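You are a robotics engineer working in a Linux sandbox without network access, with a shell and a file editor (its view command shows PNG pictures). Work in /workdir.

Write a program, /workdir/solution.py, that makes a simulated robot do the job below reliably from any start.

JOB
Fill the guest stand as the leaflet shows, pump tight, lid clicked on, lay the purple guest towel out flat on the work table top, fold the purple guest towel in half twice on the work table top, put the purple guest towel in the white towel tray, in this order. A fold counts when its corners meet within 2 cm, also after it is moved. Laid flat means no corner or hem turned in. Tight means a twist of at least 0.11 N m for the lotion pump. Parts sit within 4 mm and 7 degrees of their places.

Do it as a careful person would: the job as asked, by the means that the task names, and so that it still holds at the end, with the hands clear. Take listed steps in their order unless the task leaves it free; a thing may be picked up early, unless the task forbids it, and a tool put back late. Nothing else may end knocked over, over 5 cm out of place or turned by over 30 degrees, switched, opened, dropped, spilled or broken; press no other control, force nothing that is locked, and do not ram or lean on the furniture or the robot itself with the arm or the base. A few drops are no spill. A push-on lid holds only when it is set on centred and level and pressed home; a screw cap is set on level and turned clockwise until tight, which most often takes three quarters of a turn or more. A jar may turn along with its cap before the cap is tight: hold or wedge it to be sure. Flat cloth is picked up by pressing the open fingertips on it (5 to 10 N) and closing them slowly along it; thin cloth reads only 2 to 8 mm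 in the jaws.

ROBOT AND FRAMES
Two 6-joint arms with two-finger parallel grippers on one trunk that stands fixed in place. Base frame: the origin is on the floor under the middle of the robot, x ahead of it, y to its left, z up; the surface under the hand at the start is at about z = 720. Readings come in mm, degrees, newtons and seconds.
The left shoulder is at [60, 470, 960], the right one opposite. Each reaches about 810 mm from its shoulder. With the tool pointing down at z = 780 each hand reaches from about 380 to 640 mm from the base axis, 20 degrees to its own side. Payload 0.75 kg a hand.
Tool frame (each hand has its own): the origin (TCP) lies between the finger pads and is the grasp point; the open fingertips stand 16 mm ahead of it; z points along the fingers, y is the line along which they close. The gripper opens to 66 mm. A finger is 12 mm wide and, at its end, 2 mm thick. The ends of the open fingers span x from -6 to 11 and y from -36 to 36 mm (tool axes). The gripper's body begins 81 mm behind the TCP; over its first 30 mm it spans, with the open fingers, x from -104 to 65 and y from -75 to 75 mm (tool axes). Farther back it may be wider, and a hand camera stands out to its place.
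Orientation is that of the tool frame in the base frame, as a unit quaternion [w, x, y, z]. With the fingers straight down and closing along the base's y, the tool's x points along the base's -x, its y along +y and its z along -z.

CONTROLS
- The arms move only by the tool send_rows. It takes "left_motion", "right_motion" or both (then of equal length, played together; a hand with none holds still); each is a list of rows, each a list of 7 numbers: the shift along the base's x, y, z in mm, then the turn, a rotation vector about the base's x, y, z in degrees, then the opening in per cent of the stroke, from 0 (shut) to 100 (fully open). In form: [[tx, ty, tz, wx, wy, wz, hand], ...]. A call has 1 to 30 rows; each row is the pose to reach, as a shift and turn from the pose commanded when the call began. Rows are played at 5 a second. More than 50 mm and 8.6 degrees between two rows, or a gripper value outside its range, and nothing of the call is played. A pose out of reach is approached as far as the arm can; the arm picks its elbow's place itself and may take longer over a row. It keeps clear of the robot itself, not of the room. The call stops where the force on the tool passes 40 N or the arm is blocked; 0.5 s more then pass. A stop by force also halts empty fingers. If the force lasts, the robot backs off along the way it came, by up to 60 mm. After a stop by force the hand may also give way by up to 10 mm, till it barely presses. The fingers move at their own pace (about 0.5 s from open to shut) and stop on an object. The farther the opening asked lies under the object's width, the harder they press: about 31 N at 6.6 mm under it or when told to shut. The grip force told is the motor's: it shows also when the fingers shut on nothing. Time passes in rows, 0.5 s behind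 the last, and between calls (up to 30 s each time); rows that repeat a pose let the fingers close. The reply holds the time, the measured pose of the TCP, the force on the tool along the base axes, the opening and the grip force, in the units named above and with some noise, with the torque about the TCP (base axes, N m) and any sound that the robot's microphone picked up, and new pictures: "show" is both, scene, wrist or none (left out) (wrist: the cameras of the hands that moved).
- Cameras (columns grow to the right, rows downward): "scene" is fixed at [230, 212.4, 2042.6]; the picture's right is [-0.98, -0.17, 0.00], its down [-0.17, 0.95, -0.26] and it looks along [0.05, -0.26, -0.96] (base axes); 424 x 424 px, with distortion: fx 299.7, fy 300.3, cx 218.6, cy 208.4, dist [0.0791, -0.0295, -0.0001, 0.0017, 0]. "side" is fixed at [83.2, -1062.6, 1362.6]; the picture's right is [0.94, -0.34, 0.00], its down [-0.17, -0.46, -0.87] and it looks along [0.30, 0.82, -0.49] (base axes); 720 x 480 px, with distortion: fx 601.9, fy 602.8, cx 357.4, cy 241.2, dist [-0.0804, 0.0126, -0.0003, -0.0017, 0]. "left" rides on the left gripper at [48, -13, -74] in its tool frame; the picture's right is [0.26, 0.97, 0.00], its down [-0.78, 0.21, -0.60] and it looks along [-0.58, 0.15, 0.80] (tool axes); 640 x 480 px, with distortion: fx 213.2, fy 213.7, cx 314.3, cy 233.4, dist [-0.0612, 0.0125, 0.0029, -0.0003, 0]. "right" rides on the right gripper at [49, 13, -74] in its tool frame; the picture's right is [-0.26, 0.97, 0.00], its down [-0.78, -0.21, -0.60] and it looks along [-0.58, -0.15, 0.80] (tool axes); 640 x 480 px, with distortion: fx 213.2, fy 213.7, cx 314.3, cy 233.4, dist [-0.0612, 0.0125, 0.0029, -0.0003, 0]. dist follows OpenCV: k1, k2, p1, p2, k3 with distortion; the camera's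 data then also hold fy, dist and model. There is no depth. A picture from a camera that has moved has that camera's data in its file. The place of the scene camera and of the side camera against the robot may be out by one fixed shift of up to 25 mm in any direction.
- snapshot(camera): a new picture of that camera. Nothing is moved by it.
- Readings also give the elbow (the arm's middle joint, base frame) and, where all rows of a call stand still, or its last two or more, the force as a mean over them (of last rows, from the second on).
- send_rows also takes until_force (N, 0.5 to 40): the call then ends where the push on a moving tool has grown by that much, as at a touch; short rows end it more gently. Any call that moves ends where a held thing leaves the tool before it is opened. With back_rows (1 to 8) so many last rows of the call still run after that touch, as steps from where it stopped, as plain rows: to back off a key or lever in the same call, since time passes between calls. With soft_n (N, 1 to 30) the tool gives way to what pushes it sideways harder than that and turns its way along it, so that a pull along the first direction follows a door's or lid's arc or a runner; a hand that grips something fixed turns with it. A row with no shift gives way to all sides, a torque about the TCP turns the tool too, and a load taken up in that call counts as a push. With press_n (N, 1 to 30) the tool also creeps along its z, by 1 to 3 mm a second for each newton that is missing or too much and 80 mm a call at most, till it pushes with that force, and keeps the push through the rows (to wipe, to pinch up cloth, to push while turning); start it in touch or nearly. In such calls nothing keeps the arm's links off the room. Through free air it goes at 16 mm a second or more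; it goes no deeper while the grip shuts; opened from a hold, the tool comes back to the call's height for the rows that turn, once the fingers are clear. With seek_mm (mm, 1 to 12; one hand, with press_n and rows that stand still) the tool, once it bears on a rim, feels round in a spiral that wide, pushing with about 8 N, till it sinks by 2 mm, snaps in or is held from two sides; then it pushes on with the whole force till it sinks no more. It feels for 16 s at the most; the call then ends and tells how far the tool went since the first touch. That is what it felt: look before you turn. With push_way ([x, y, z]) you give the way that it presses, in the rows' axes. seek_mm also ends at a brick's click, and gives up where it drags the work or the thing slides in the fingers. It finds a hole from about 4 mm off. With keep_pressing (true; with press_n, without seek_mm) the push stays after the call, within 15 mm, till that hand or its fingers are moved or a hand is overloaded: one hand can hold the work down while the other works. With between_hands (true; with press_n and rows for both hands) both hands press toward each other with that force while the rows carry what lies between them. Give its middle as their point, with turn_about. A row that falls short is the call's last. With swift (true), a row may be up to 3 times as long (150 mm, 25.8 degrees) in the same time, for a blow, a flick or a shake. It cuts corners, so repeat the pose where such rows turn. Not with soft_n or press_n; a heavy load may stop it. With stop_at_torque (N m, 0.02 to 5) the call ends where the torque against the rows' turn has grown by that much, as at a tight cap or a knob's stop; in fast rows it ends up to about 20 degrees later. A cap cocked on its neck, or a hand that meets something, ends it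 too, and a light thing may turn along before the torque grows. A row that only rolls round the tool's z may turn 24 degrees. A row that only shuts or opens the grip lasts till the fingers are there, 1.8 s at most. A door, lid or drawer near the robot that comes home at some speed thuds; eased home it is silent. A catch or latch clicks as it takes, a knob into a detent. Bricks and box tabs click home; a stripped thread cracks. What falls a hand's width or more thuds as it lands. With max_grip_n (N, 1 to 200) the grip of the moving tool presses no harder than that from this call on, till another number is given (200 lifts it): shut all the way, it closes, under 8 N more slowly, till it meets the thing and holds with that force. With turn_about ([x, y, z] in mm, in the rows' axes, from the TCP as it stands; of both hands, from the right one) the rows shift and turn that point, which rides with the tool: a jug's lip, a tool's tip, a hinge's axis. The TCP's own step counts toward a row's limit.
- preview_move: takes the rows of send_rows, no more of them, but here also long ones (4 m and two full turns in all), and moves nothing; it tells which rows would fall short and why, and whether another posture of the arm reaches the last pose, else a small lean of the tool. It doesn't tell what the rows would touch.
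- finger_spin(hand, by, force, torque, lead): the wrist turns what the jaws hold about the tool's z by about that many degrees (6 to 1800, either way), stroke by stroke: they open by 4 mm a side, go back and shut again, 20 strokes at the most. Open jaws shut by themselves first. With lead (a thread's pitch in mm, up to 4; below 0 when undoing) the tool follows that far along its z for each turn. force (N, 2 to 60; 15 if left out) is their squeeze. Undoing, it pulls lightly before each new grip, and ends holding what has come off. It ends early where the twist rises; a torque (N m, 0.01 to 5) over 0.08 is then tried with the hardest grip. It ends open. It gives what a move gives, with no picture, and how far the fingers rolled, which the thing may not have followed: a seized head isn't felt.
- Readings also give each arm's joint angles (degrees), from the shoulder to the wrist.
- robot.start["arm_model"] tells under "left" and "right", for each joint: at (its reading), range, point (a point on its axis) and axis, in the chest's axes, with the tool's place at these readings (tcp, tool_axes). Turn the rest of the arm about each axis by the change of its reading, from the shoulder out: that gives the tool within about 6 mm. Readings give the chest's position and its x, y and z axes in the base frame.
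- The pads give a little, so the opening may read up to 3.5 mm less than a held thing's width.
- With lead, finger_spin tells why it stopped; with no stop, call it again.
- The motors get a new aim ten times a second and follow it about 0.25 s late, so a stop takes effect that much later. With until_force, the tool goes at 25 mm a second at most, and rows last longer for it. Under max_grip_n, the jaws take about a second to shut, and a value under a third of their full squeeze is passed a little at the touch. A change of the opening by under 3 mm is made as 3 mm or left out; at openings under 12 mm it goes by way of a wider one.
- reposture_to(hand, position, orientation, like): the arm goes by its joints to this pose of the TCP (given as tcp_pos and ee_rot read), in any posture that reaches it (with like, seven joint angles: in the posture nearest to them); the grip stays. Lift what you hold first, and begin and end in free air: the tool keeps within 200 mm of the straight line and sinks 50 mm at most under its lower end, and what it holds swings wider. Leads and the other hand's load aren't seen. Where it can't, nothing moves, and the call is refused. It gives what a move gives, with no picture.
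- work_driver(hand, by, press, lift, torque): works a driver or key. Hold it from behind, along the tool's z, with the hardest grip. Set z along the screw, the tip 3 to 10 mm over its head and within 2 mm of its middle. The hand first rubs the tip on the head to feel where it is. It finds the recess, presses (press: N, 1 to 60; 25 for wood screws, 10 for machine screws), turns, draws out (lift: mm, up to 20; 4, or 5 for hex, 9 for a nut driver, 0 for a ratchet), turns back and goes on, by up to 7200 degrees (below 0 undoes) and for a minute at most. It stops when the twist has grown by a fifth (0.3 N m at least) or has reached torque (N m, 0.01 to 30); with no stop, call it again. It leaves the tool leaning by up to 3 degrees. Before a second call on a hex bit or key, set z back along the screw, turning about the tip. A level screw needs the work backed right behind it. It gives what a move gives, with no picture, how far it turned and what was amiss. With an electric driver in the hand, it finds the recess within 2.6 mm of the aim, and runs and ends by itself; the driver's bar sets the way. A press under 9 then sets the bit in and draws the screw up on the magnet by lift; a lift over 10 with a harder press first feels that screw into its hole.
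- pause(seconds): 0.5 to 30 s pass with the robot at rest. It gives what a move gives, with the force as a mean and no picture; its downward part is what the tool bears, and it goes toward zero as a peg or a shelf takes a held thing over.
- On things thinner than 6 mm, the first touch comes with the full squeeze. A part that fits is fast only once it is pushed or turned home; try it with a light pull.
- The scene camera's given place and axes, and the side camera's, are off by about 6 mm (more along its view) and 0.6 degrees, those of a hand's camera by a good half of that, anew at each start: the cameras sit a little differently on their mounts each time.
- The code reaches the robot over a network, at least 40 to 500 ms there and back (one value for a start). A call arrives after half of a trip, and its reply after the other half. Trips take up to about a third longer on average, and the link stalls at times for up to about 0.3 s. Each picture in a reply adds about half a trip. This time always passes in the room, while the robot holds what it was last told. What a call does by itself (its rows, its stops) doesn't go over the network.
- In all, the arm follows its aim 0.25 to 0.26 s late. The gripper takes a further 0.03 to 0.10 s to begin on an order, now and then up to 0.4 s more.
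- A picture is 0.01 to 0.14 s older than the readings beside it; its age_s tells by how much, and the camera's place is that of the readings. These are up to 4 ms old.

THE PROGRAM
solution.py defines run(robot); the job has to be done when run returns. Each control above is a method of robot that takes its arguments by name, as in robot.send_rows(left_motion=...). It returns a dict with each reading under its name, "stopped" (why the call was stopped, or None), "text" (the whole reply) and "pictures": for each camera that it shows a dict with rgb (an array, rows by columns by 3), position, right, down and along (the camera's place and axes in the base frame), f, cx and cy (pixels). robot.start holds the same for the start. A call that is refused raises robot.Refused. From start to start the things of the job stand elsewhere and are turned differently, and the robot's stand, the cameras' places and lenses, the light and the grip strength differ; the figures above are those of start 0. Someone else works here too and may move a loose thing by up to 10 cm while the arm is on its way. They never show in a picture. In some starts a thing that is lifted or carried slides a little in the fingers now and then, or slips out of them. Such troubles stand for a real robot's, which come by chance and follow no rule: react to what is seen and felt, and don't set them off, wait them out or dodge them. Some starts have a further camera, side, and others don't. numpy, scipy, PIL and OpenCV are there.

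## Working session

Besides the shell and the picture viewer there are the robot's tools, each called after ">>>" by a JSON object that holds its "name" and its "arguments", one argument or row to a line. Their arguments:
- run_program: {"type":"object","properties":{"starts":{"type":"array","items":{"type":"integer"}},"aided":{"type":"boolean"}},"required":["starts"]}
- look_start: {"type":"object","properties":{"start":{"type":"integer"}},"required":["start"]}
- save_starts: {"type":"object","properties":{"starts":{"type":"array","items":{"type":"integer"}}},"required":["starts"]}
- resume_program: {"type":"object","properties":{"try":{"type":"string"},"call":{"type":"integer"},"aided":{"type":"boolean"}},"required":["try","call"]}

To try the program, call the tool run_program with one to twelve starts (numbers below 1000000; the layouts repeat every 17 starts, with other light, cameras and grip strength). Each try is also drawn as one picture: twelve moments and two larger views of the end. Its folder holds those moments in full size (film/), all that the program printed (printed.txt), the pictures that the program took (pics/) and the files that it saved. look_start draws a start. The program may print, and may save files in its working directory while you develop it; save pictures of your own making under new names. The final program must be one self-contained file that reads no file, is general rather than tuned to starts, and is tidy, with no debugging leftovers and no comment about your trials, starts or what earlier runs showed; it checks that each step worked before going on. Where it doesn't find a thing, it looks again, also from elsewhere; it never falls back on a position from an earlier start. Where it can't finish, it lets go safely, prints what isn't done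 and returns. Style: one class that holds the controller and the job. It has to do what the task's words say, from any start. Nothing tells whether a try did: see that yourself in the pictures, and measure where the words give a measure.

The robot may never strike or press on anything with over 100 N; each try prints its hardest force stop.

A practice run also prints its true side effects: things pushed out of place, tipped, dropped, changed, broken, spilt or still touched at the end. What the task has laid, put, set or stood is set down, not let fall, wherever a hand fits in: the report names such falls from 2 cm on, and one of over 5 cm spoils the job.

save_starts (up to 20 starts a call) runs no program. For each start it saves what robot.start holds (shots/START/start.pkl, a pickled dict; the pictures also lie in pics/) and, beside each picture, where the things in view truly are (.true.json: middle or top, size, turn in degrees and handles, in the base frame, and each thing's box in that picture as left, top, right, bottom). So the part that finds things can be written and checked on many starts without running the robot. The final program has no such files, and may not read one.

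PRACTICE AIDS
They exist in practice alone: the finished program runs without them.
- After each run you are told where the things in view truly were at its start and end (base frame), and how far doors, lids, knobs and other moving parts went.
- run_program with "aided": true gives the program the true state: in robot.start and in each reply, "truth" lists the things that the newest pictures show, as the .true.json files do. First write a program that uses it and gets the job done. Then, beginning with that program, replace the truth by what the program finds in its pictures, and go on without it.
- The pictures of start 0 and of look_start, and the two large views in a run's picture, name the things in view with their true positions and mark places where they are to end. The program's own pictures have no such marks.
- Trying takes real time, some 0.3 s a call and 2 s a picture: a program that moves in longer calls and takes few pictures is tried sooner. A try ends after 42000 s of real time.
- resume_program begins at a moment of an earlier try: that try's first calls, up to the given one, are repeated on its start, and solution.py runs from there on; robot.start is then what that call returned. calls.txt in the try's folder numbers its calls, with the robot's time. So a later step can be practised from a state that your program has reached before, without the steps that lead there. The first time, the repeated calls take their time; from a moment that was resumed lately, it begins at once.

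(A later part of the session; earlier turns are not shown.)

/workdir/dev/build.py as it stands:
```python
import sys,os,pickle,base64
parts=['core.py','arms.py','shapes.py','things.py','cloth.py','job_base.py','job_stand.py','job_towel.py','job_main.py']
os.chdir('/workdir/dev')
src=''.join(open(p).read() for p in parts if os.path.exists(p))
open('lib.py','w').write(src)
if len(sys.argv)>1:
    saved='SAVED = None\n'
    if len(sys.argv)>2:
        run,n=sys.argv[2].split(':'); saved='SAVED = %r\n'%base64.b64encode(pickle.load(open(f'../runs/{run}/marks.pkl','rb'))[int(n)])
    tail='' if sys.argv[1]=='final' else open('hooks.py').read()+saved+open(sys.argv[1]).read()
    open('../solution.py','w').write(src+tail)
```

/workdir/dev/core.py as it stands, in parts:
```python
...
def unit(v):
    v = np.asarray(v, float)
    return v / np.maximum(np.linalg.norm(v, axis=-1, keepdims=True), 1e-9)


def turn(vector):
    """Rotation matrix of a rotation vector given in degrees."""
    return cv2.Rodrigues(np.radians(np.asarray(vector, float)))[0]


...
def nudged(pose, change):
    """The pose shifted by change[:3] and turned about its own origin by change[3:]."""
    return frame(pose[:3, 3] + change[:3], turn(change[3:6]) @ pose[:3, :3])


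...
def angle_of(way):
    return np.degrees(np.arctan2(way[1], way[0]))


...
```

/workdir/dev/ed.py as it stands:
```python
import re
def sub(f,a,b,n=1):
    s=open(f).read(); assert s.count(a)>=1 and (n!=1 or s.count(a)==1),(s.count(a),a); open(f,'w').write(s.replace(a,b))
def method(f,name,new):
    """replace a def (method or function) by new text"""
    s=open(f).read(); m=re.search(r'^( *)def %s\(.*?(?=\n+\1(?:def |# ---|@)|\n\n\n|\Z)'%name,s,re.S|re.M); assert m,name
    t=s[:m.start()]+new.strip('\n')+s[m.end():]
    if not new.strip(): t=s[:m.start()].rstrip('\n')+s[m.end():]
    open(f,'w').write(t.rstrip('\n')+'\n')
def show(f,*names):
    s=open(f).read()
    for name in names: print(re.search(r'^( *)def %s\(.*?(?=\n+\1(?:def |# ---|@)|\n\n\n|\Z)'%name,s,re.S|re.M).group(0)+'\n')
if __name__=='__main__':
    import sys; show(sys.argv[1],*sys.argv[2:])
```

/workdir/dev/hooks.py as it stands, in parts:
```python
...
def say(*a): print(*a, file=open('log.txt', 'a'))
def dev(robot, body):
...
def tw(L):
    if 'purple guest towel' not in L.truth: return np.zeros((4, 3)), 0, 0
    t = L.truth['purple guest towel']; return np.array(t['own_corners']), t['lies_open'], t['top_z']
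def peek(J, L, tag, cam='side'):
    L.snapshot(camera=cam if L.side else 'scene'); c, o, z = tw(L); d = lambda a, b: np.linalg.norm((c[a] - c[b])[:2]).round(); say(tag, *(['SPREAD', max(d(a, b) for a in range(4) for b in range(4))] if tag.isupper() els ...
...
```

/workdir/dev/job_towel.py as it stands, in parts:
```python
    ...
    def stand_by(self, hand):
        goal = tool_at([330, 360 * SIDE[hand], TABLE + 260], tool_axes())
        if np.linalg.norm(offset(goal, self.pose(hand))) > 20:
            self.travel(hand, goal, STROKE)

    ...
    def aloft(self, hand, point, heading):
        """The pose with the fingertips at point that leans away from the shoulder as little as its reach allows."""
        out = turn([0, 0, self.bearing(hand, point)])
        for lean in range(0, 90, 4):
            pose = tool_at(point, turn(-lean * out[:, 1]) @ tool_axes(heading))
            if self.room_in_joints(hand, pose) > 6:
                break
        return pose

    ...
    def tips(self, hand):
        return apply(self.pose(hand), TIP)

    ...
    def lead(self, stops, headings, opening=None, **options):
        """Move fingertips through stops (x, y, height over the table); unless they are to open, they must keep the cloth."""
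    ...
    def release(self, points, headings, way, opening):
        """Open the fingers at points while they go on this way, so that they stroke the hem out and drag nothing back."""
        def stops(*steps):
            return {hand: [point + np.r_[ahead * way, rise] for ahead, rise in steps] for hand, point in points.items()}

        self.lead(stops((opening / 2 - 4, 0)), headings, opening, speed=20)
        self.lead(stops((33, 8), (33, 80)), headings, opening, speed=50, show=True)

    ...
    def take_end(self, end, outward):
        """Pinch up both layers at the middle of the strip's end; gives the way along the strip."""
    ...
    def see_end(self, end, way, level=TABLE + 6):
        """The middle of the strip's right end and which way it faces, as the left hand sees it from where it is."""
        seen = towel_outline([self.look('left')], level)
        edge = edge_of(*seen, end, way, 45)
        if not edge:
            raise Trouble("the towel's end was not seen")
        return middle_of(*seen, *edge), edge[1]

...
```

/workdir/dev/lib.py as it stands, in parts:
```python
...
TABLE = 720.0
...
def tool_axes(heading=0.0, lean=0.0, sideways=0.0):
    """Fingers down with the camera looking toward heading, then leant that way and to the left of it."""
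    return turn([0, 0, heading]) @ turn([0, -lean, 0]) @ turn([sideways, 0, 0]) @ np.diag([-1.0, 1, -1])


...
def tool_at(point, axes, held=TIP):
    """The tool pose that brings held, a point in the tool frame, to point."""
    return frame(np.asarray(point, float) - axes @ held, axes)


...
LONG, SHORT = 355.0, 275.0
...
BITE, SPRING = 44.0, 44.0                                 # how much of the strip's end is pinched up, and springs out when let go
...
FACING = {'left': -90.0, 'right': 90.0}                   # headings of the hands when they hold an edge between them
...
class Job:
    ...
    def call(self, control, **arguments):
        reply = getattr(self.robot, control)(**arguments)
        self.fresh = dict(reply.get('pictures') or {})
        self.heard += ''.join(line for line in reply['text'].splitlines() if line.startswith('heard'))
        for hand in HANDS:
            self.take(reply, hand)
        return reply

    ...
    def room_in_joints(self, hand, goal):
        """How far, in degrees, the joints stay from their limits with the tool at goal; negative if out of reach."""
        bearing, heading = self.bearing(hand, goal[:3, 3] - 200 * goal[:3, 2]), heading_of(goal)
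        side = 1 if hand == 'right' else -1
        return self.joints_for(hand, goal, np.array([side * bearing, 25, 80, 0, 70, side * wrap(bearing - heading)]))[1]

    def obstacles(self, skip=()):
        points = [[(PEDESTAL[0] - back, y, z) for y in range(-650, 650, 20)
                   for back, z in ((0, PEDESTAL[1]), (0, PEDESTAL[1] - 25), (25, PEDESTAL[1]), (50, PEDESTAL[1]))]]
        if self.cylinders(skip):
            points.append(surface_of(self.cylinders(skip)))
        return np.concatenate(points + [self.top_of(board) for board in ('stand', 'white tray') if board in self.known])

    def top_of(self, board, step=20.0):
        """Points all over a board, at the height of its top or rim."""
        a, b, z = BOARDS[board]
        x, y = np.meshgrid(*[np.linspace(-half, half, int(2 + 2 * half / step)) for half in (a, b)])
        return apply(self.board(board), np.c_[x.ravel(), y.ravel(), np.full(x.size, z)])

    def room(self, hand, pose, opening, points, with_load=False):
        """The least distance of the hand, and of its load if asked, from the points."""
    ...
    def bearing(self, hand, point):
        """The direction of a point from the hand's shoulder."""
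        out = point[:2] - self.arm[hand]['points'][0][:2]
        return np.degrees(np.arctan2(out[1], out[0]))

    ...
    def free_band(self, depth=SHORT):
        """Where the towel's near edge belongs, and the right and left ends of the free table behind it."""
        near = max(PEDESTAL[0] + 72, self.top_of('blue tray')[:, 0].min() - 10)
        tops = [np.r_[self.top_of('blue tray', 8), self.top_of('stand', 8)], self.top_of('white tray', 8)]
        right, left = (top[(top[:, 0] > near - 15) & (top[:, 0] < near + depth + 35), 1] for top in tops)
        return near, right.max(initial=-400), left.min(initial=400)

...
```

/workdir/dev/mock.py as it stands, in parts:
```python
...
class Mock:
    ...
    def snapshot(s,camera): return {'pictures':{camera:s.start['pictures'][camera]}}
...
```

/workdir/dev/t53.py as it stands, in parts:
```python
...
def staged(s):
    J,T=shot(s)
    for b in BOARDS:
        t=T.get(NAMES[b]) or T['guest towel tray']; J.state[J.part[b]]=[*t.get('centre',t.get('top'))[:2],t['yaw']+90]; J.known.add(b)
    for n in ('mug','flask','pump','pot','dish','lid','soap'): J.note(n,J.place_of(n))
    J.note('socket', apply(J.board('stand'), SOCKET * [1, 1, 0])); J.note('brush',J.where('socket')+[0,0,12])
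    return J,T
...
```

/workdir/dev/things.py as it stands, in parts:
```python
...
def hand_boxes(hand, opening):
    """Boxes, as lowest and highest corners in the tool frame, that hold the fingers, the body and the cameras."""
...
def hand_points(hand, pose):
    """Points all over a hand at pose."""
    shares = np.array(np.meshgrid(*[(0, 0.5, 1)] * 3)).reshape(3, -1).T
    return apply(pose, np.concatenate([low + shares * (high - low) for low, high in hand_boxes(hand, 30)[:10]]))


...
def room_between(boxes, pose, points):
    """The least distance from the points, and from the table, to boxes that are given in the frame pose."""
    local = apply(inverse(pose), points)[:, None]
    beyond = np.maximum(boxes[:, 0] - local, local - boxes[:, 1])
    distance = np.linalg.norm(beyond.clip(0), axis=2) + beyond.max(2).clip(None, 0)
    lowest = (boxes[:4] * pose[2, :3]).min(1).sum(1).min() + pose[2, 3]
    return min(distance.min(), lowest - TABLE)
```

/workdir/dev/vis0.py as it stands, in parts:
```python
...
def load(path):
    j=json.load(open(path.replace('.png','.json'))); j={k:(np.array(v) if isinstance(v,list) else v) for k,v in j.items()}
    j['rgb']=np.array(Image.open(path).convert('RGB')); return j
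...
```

View /workdir/v/a.png

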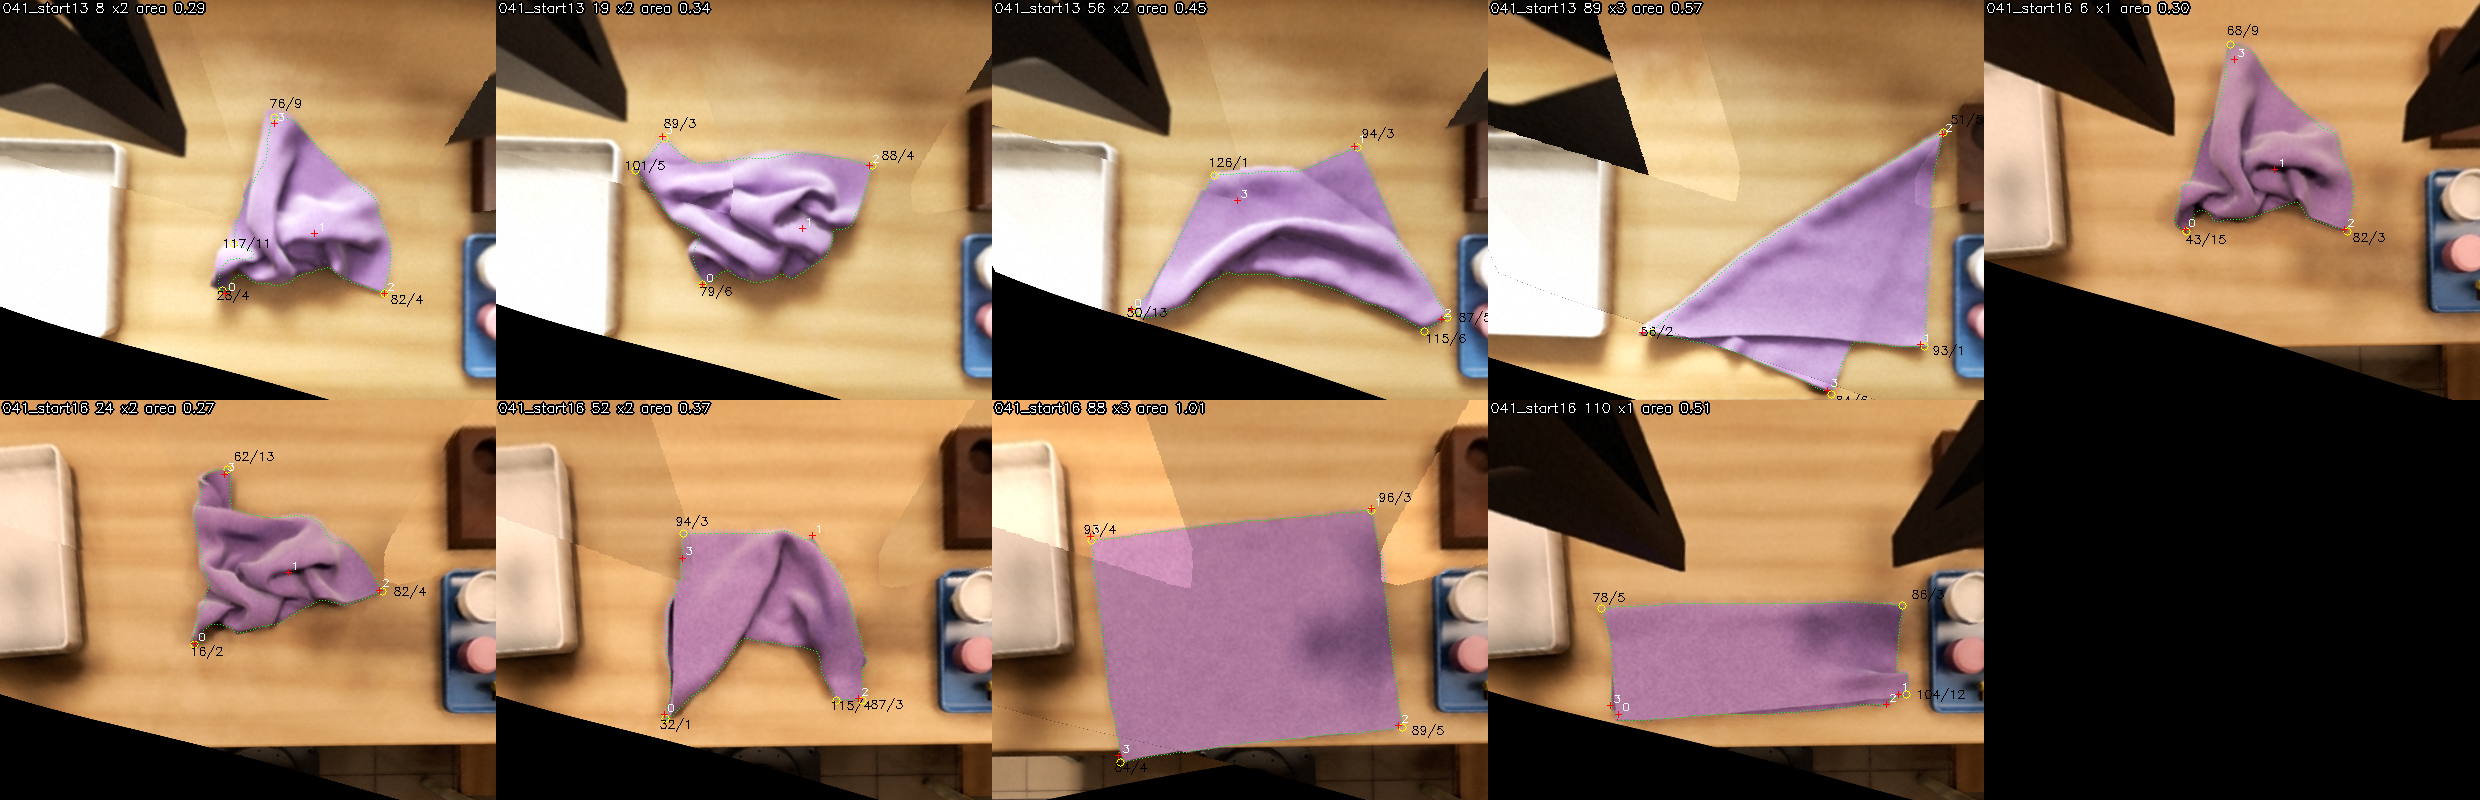

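```bash
cd /workdir/dev
grep -E '  span|taut' ../runs/041_start16/log.txt | awk '{ if ($1=="span") printf "%s:%s ", $2,$3; else print "" }'; python ed.py arms.py hand_points hand_boxes 2>/dev/null || python ed.py shapes.py hand_points hand_boxes room_between 2>/dev/null || grep -n "def hand_points\|def hand_boxes\|def room_between" *.py; python ed.py job_stand.py pressing room roomiest top_of
```

```text
215:2.3 
236:13.7 251:15.5 266:15.6 281:15.1 296:14.5 311:13.5 326:16.2 341:9.3 
lib.py:573:def hand_boxes(hand, opening):
lib.py:585:def hand_points(hand, pose):
lib.py:598:def room_between(boxes, pose, points):
things.py:190:def hand_boxes(hand, opening):
things.py:202:def hand_points(hand, pose):
things.py:215:def room_between(boxes, pose, points):
    def pressing(self, hand, point, force):
        """Where to aim so that the soft arm presses straight down on point with about that force."""
        return point - force / 0.8 * (turn([0, 0, self.bearing(hand, point)]) @ [0.47, 0, 1])

    def room(self, hand, pose, opening, points, with_load=False):
        """The least distance of the hand, and of its load if asked, from the points."""
        points = points[np.linalg.norm(points - pose[:3, 3], axis=1) < 240]
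        if not len(points):
            return 100.0
        room = room_between(hand_boxes(hand, opening), pose, points)
        if with_load and hand == 'right' and self.load:
            local = apply(inverse(pose @ self.in_hand), points)
            radius, length = BULK[self.load]
            beyond = np.c_[np.hypot(local[:, 0], local[:, 1]) - radius, -local[:, 2], local[:, 2] - length]
            room = min(room, np.linalg.norm(beyond.clip(0), axis=1).min())
        return room

    def roomiest(self, poses, opening, skip, rise=60.0):
        """Of (cost, pose) pairs for the right hand, the reachable pose with most room, at and above it."""
        points = self.obstacles(skip)
        rooms = [min(self.room('right', lifted(pose, up), opening, points) for up in (0, 15, 30)) for _, pose in poses]
        for k in np.argsort([cost - min(room, 14) for room, (cost, _) in zip(rooms, poses)]):
            if rooms[k] > 0 and all(self.room_in_joints('right', lifted(poses[k][1], up)) > 3 for up in (-5, rise)):
                return poses[k][1]
        raise Trouble('there is no room for the hand')

    def top_of(self, board, step=20.0):
        """Points all over a board, at the height of its top or rim."""
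        a, b, z = BOARDS[board]
        x, y = np.meshgrid(*[np.linspace(-half, half, int(2 + 2 * half / step)) for half in (a, b)])
        return apply(self.board(board), np.c_[x.ravel(), y.ravel(), np.full(x.size, z)])
```

```bash
cd /workdir/dev && sed -n 186,222p things.py; cat > t56.py <<'E'
from t53 import *
for s in (13,16,0,10):
    J,T=staged(s); near,right,left=J.free_band(SHORT/2)
    end=np.array([near+75,max(right+45,min(-130,left-LONG/2-45))]); res=[]
    for ll in (28,36):
        p=np.r_[end+[0,44],TABLE+26]; lp=tool_at(p,turn(-ll*turn([0,0,J.bearing('left',p)])[:,1])@tool_axes(0))
        pts=np.concatenate([hand_points('left',nudged(lp,np.array([0,b,u,0,0,0.]))) for b,u in ((-8,0),(30,35),(70,66))])
        for h in (0,30,45,60,90,135,180):
          for d in (60,75,90):
            for l in (30,38,46,54,62):
                rp=tool_at(np.r_[end+[0,12],TABLE+4],turn(-l*turn([0,0,d])[:,1])@tool_axes(h))
                r=(room_between(hand_boxes('right',0),rp,pts),J.room('right',rp,0,np.r_[J.obstacles(),J.top_of('blue tray',8)]),np.sort(hand_points('right',rp)[np.linalg.norm(hand_points('right',rp)-rp[:3,3],axis=1)>50,2])[0]-TABLE,J.room_in_joints('right',rp))
                res.append((round(min(r[0]-12,r[1],r[2]-5,3*r[3])),ll,h,d,l,np.round(r).tolist(),round(J.room_in_joints('left',lp))))
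    print(s,end,right,left)
    for r in sorted(res,reverse=True)[:5]: print('  ',r)
E
python t56.py
```

```text
# ---------------------------------------------------------------- room for the hand

def hand_boxes(hand, opening):
    """Boxes, as lowest and highest corners in the tool frame, that hold the fingers, the body and the cameras."""
    side = 1 if hand == 'right' else -1
    boxes = [((-32, -76, -112), (32, 76, -79)), ((-106, -25, -140), (0, 25, -79)), ((-40, -40, -220), (40, 40, -112)),
             ((25, 13 * side - 17, -110), (67, 13 * side + 17, -60))]
    for back, front, inner, outer, low, high in ((-6, 11, 0, 4.5, 8, 16), (-9, 12, 0, 8.5, 0, 8), (-14, 16, 1.5, 17, -20, 0),
                                                 (-23, 22, 3.5, 27, -45, -20), (-27, 27, 6, 29, -66, -45), (-27, 27, 0, 42, -80, -66)):
        boxes += [((back, opening / 2 + inner, low), (front, opening / 2 + outer, high)),
                  ((back, -opening / 2 - outer, low), (front, -opening / 2 - inner, high))]
    return np.array(boxes, float)


def hand_points(hand, pose):
    """Points all over a hand at pose."""
    shares = np.array(np.meshgrid(*[(0, 0.5, 1)] * 3)).reshape(3, -1).T
    return apply(pose, np.concatenate([low + shares * (high - low) for low, high in hand_boxes(hand, 30)[:10]]))


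def surface_of(cylinders):
    """Points on upright cylinders (x, y, radius, foot, top)."""
    rings = [ring((x, y, z), radius, 16)[:, 0] for x, y, radius, foot, top in cylinders
             for z in np.linspace(foot, top, int(2 + (top - foot) / 12))]
    return np.concatenate(rings + [ring((x, y, top), radius / 2, 6)[:, 0] for x, y, radius, _, top in cylinders])


def room_between(boxes, pose, points):
    """The least distance from the points, and from the table, to boxes that are given in the frame pose."""
    local = apply(inverse(pose), points)[:, None]
    beyond = np.maximum(boxes[:, 0] - local, local - boxes[:, 1])
    distance = np.linalg.norm(beyond.clip(0), axis=2) + beyond.max(2).clip(None, 0)
    lowest = (boxes[:4] * pose[2, :3]).min(1).sum(1).min() + pose[2, 3]
    return min(distance.min(), lowest - TABLE)
13 [ 327. -178.] -377.5 44.38149683366167
   (-3, 36, 0, 90, 46, [9.0, 14.0, 14.0, 33.0], 14)
   (-3, 36, 0, 75, 46, [9.0, 11.0, 11.0, 34.0], 14)
   (-4, 36, 180, 60, 46, [8.0, -2.0, 9.0, 35.0], 14)
   (-4, 36, 0, 60, 46, [8.0, 12.0, 12.0, 16.0], 14)
   (-5, 28, 0, 90, 46, [7.0, 14.0, 14.0, 33.0], 11)
16 [ 356. -130.] -227.5 218.57765868083504
   (-4, 36, 0, 90, 46, [8.0, 5.0, 14.0, 29.0], 20)
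   (-4, 36, 0, 75, 46, [8.0, 1.0, 11.0, 32.0], 20)
   (-5, 36, 180, 60, 46, [7.0, 0.0, 9.0, 32.0], 20)
   (-5, 36, 0, 60, 46, [7.0, 3.0, 12.0, 33.0], 20)
   (-6, 36, 30, 90, 46, [6.0, 2.0, 12.0, 30.0], 20)
0 [ 327. -130.] -278.6703528931588 155.6872966918288
   (-3, 36, 0, 90, 46, [9.0, 14.0, 14.0, 31.0], 22)
   (-3, 36, 0, 75, 46, [9.0, 11.0, 11.0, 33.0], 22)
   (-5, 36, 180, 60, 46, [7.0, 1.0, 9.0, 33.0], 22)
   (-5, 36, 0, 60, 46, [7.0, 12.0, 12.0, 34.0], 22)
   (-5, 28, 0, 90, 46, [7.0, 14.0, 14.0, 31.0], 19)
10 [ 356. -130.] -277.5 110.06203964923694
   (-4, 36, 0, 90, 46, [8.0, 14.0, 14.0, 29.0], 20)
   (-4, 36, 0, 75, 46, [8.0, 11.0, 11.0, 32.0], 20)
   (-5, 36, 180, 60, 46, [7.0, 9.0, 9.0, 32.0], 20)
   (-5, 36, 0, 60, 46, [7.0, 12.0, 12.0, 33.0], 20)
   (-6, 36, 30, 90, 46, [6.0, 12.0, 12.0, 30.0], 20)
```

```bash
cd /workdir/dev && cat > e15.py <<'E'
def body(J, L):
    c = tw(L)[0]; l = np.argsort(-c[:, 1]); e = c[l[:2], :2].mean(0); out = unit(e - c[l[2:], :2].mean(0))
    J.stand_by('right'); way = J.take_end(e + [68, 0], out)
    end = J.tips('left')[:2] + (LONG - BITE) * way; heading = {'left': angle_of(way) + 90}
    def rep(tag):
        c = tw(L)[0]; t = J.tips('left'); say(tag, 'a', round((end - t[:2]) @ way), 'h', round(t[2] - TABLE), 'end', end.round(), 'rel', (c[l] - np.r_[end, TABLE]).round().astype(int).tolist())
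    for stops in PATH:
        J.lead({'left': [np.r_[end - b * way, h] for b, h in stops]}, heading, show=True)
        end, way = J.see_end(end, way); rep(stops[-1]); L.snapshot(camera='side' if L.side else 'scene')
    J.release({'left': np.r_[J.tips('left')[:2], 26]}, heading, way, 42); J.call('pause', seconds=2); peek(J, L, 'REL'); rep('rel')
def run(robot): dev(robot, body)
PATH = [[(301, 65), (245, 125)], [(165, 160)], [(100, 120)], [(60, 70)], [(44, 26)]]
E
sed -i 's/if self.room_in_joints(hand, pose) > 6:/if self.room_in_joints(hand, pose) > 6 and np.linalg.norm(apply(pose, [0, 0, -200]) - self.arm[hand]["points"][1]) < 9999:/' job_towel.py; python - <<'E'
from t53 import *
J,T=staged(16); print(J.arm['left']['points'],J.arm['left']['range'],J.arm['left']['at'],J.arm['left']['tool'][:3,3])
L=load('041_start16')
for k in (67,133,134,135): r=L['log'][k]['reply']; print(k,r['left_joint angles'],r['right_joint angles'],r['left_tcp_pos'])
E
sed -i 's/ and np.linalg.norm(apply(pose, \[0, 0, -200\]) - self.arm\[hand\]\["points"\]\[1\]) < 9999//' job_towel.py; python build.py e15.py 041_start16:111
```

```text
[[  60.  470.  912.]
 [  60.  470.  960.]
 [ 185.  283. 1167.]
 [ 296.  117. 1169.]
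 [ 352.   34. 1170.]
 [ 351.   35. 1066.]] [[-175.  175.]
 [-104.   70.]
 [   2.  178.]
 [-175.  175.]
 [-105.  126.]
 [-175.  175.]] [56. 36. 53. -0. 92. 56.] [350.  37. 970.]
67 [44.6, 39.4, 0.0, 31.2, -2.4, 104.3, -48.3] [44.5, 45.7, 0.0, 15.7, -2.6, 110.5, -47.3] [448.3, 98.6, 1054.5]
133 [64.6, 61.6, 0.0, 60.2, 8.9, 10.8, 53.4] [22.7, -6.9, 0.0, 110.0, -4.0, 76.9, 19.7] [352.2, -159.6, 757.4]
134 [63.7, 66.4, 0.0, 67.4, 165.7, 34.9, -107.2] [22.7, -6.9, 0.0, 110.0, -4.0, 76.9, 19.7] [349.2, -179.4, 785.2]
135 [65.7, 60.9, 0.0, 66.4, 175.1, 3.5, -110.8] [22.7, -6.9, 0.0, 110.0, -4.0, 76.9, 19.7] [345.3, -164.7, 761.0]
```

>>> {"name": "resume_program", "arguments": {
  "try": "041_start16",
  "call": 111,
  "aided": true
}}

```text
start 16: the program ran to its end; ended at 340 s after 7 calls; force stops 0; side effects: guest towel purple is still touched; picture: runs/042_start16/film.png
truly, at the start (base frame, mm): guest stand middle [560.0, -340.0, 745.0], turned -90.0 degrees; round soap dish middle [425.0, -265.0, 739.0], turned -90.0 degrees; round rose soap middle [360.0, -265.0, 736.0], turned -90.0 degrees; tooth mug middle [426.0, -338.0, 763.0], turned -90.0 degrees; guest toothbrush middle [325.0, -356.0, 736.0], turned 0.0 degrees; lotion flask middle [361.0, -322.0, 763.0], turned -90.0 degrees; cotton wool pot middle [366.0, -383.0, 745.0], turned -90.0 degrees; lotion pump middle [418.0, -420.0, 759.0], turned -90.0 degrees; wooden pot lid middle [528.0, -392.0, 756.0], turned -90.0 degrees; purple guest towel middle [476.0, -20.0, 739.0], its own corners [[394.0, 69.0, 724.0], [469.0, -43.0, 723.0], [394.0, -130.0, 723.0], [606.0, 8.0, 723.0]], 30% lying open; work table top top [650.0, 12.0, 720.0], turned -90.0 degrees; guest towel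 tray top [482.0, 339.0, 725.0], turned -86.0 degrees; toiletries tray middle [378.0, -340.0, 745.0], turned -90.0 degrees; white towel tray middle [482.0, 339.0, 735.0], turned -86.0 degrees
truly, at the end (base frame, mm): guest stand middle [560.0, -340.0, 745.0], turned -90.0 degrees; round soap dish middle [425.0, -265.0, 739.0], turned -90.0 degrees; round rose soap middle [360.0, -265.0, 736.0], turned -90.0 degrees; tooth mug middle [426.0, -338.0, 763.0], turned -90.0 degrees; guest toothbrush middle [325.0, -356.0, 736.0], turned 0.0 degrees; lotion flask middle [361.0, -322.0, 763.0], turned -90.0 degrees; cotton wool pot middle [366.0, -383.0, 745.0], turned -90.0 degrees; lotion pump middle [418.0, -420.0, 759.0], turned -90.0 degrees; wooden pot lid middle [528.0, -392.0, 756.0], turned -90.0 degrees; purple guest towel middle [361.0, -21.0, 758.0], its own corners [[300.0, 75.0, 870.0], [304.0, -182.0, 735.0], [300.0, -176.0, 723.0], [323.0, 103.0, 844.0]], 37% lying open; work table top top [650.0, 12.0, 720.0], turned -90.0 degrees; guest towel tray top [482.0, 339.0, 725.0], turned -86.0 degrees; toiletries tray middle [378.0, -340.0, 745.0], turned -90.0 degrees; white towel tray middle [482.0, 339.0, 735.0], turned -86.0 degrees
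CRASH Trouble("the towel's end was not seen")
```

```bash
cd /workdir/runs && cat $(ls | tail -1)/log.txt
```

```text
  pressed left 2 0 [ 1.2 -1.7  2.6] [-2.1, 5.1, 12.3]
  closed 8.2
Traceback (most recent call last):
  File "solution.py", line 2044, in dev
    try: body(J, L)
         ~~~~^^^^^^
  File "solution.py", line 2079, in body
    end, way = J.see_end(end, way); rep(stops[-1]); L.snapshot(camera='side' if L.side else 'scene')
               ~~~~~~~~~^^^^^^^^^^
  File "solution.py", line 1997, in see_end
    raise Trouble("the towel's end was not seen")
<run_path>.Trouble: the towel's end was not seen
```

```bash
cd /workdir/dev && cat > e15.py <<'E'
def body(J, L):
    c = tw(L)[0]; l = np.argsort(-c[:, 1]); l = np.r_[sorted(l[:2], key=lambda k: c[k, 2]), sorted(l[2:], key=lambda k: -c[k, 2])]; e = c[l[:2], :2].mean(0); out = unit(e - c[l[2:], :2].mean(0))
    J.stand_by('right'); way = J.take_end(e + [68, 0], out)
    true_end = lambda: tw(L)[0][l[3], :2] + 68 * np.array([-way[1], way[0]]) + 6 * way
    end = true_end(); heading = {'left': angle_of(way) + 90}
    drag = max(0, -120 - end[1]); J.lead({'left': [np.r_[J.tips('left')[:2] - b * way, 50] for b in (10, drag + 15)]}, heading, show=True); end = true_end()
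    def rep(tag):
        try: seen = (J.see_end(end, way)[0] - end).round()
        except Trouble: seen = None
        c = tw(L)[0]; t = J.tips('left'); say(tag, 'a', round((end - t[:2]) @ way), 'h', round(t[2] - TABLE), 'end', end.round(), 'seen', seen, 'rel', (c[l[:3]] - c[l[3]]).round().astype(int).tolist())
    rep('drag')
    for stops in PATH:
        J.lead({'left': [np.r_[end - b * way, h] for b, h in stops]}, heading, show=True)
        end = true_end(); rep(stops[-1]); L.snapshot(camera='side' if L.side else 'scene')
    J.release({'left': np.r_[J.tips('left')[:2], 26]}, heading, way, 42); J.call('pause', seconds=2); peek(J, L, 'REL'); end = true_end(); rep('rel')
def run(robot): dev(robot, body)
PATH = [[(301, 65), (245, 125)], [(165, 160)], [(100, 120)], [(60, 70)], [(44, 26)]]
E
python - <<'E'
from lg import *
import pickle
L=pickle.load(open('../runs/021_start10/log.pkl','rb')); q=np.array([c['reply']['right_joint angles'] for c in L['log'] if 'right_joint angles' in c['reply']]); print(q.min(0),q.max(0))
E
python build.py e15.py 041_start16:111
```

```text
[ -25.6    8.2    0.    17.5    0.8   18.  -153.6] [ 25.8  61.3   0.  138.5  82.9 107.2 158.7]
```

>>> {"name": "resume_program", "arguments": {
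  "try": "041_start16",
  "call": 111,
  "aided": true
}}

```text
start 16: the program ran to its end; ended at 356 s after 22 calls; force stops 0; side effects: none; picture: runs/043_start16/film.png
truly, at the start (base frame, mm): guest stand middle [560.0, -340.0, 745.0], turned -90.0 degrees; round soap dish middle [425.0, -265.0, 739.0], turned -90.0 degrees; round rose soap middle [360.0, -265.0, 736.0], turned -90.0 degrees; tooth mug middle [426.0, -338.0, 763.0], turned -90.0 degrees; guest toothbrush middle [325.0, -356.0, 736.0], turned 0.0 degrees; lotion flask middle [361.0, -322.0, 763.0], turned -90.0 degrees; cotton wool pot middle [366.0, -383.0, 745.0], turned -90.0 degrees; lotion pump middle [418.0, -420.0, 759.0], turned -90.0 degrees; wooden pot lid middle [528.0, -392.0, 756.0], turned -90.0 degrees; purple guest towel middle [476.0, -20.0, 739.0], its own corners [[394.0, 69.0, 724.0], [469.0, -43.0, 723.0], [394.0, -130.0, 723.0], [606.0, 8.0, 723.0]], 30% lying open; work table top top [650.0, 12.0, 720.0], turned -90.0 degrees; guest towel tray top [482.0, 339.0, 725.0], turned -86.0 degrees; toiletries tray middle [378.0, -340.0, 745.0], turned -90.0 degrees; white towel tray middle [482.0, 339.0, 735.0], turned -86.0 degrees
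truly, at the end (base frame, mm): guest stand middle [560.0, -340.0, 745.0], turned -90.0 degrees; round soap dish middle [425.0, -265.0, 739.0], turned -90.0 degrees; round rose soap middle [360.0, -265.0, 736.0], turned -90.0 degrees; tooth mug middle [426.0, -338.0, 763.0], turned -90.0 degrees; guest toothbrush middle [325.0, -356.0, 736.0], turned 0.0 degrees; lotion flask middle [361.0, -322.0, 763.0], turned -90.0 degrees; cotton wool pot middle [366.0, -383.0, 745.0], turned -90.0 degrees; lotion pump middle [418.0, -420.0, 759.0], turned -90.0 degrees; wooden pot lid middle [528.0, -392.0, 756.0], turned -90.0 degrees; purple guest towel middle [367.0, -18.0, 733.0], its own corners [[312.0, -112.0, 735.0], [301.0, -103.0, 736.0], [302.0, -99.0, 723.0], [319.0, -104.0, 751.0]], 27% lying open; work table top top [650.0, 12.0, 720.0], turned -90.0 degrees; guest towel tray top [482.0, 339.0, 725.0], turned -86.0 degrees; toiletries tray middle [378.0, -340.0, 745.0], turned -90.0 degrees
```

```bash
cd /workdir/runs && cat $(ls | tail -1)/log.txt; ls $(ls | tail -1)/pics | tr '\n' ' '
```

```text
  pressed left 2 0 [ 1.6 -1.8  2.6] [-3.6, 3.2, 12.1]
  closed 8.2
drag a 318 h 50 end [ 370. -102.] seen None rel [[15, 339, 42], [-4, 317, 74], [4, -7, 12]]
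(245, 125) a 244 h 124 end [ 370. -102.] seen [ 0. -6.] rel [[28, 270, 119], [3, 241, 147], [4, -7, 12]]
(165, 160) a 164 h 162 end [ 370. -102.] seen [-3. -2.] rel [[29, 190, 156], [3, 162, 184], [4, -7, 12]]
(100, 120) a 95 h 124 end [ 370. -102.] seen [-1. -4.] rel [[31, 123, 119], [5, 94, 145], [4, -7, 12]]
(60, 70) a 57 h 69 end [ 370. -102.] seen [-2. -4.] rel [[31, 84, 59], [6, 55, 87], [4, -7, 12]]
(44, 26) a 42 h 34 end [ 370. -102.] seen [ 0. -5.] rel [[23, 62, 23], [9, 29, 53], [2, -6, 13]]
REL SPREAD 18.0 21 (132) [[312, -112, 735], [301, -103, 736], [302, -99, 723], [319, -104, 751]] 0.27 759.0 gap 41.8 65.6
rel a 11 h 102 end [ 370. -103.] seen [ 2. -6.] rel [[17, -5, 28], [10, -13, 12], [-1, -4, 13]]
145_side.json 145_side.png 147_left.json 147_left.png 149_left.json 149_left.png 152_left.json 152_left.png 153_left.json 153_left.png 154_left.json 154_left.png 155_side.json 155_side.png 156_left.json 156_left.png 157_side.json 157_side.png 158_left.json 158_left.png 159_side.json 159_side.png 160_left.json 160_left.png 161_side.json 161_side.png 162_left.json 162_left.png 163_side.json 163_side.png 166_left.json 166_left.png 168_side.json 168_side.png 169_left.json 169_left.png 
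```

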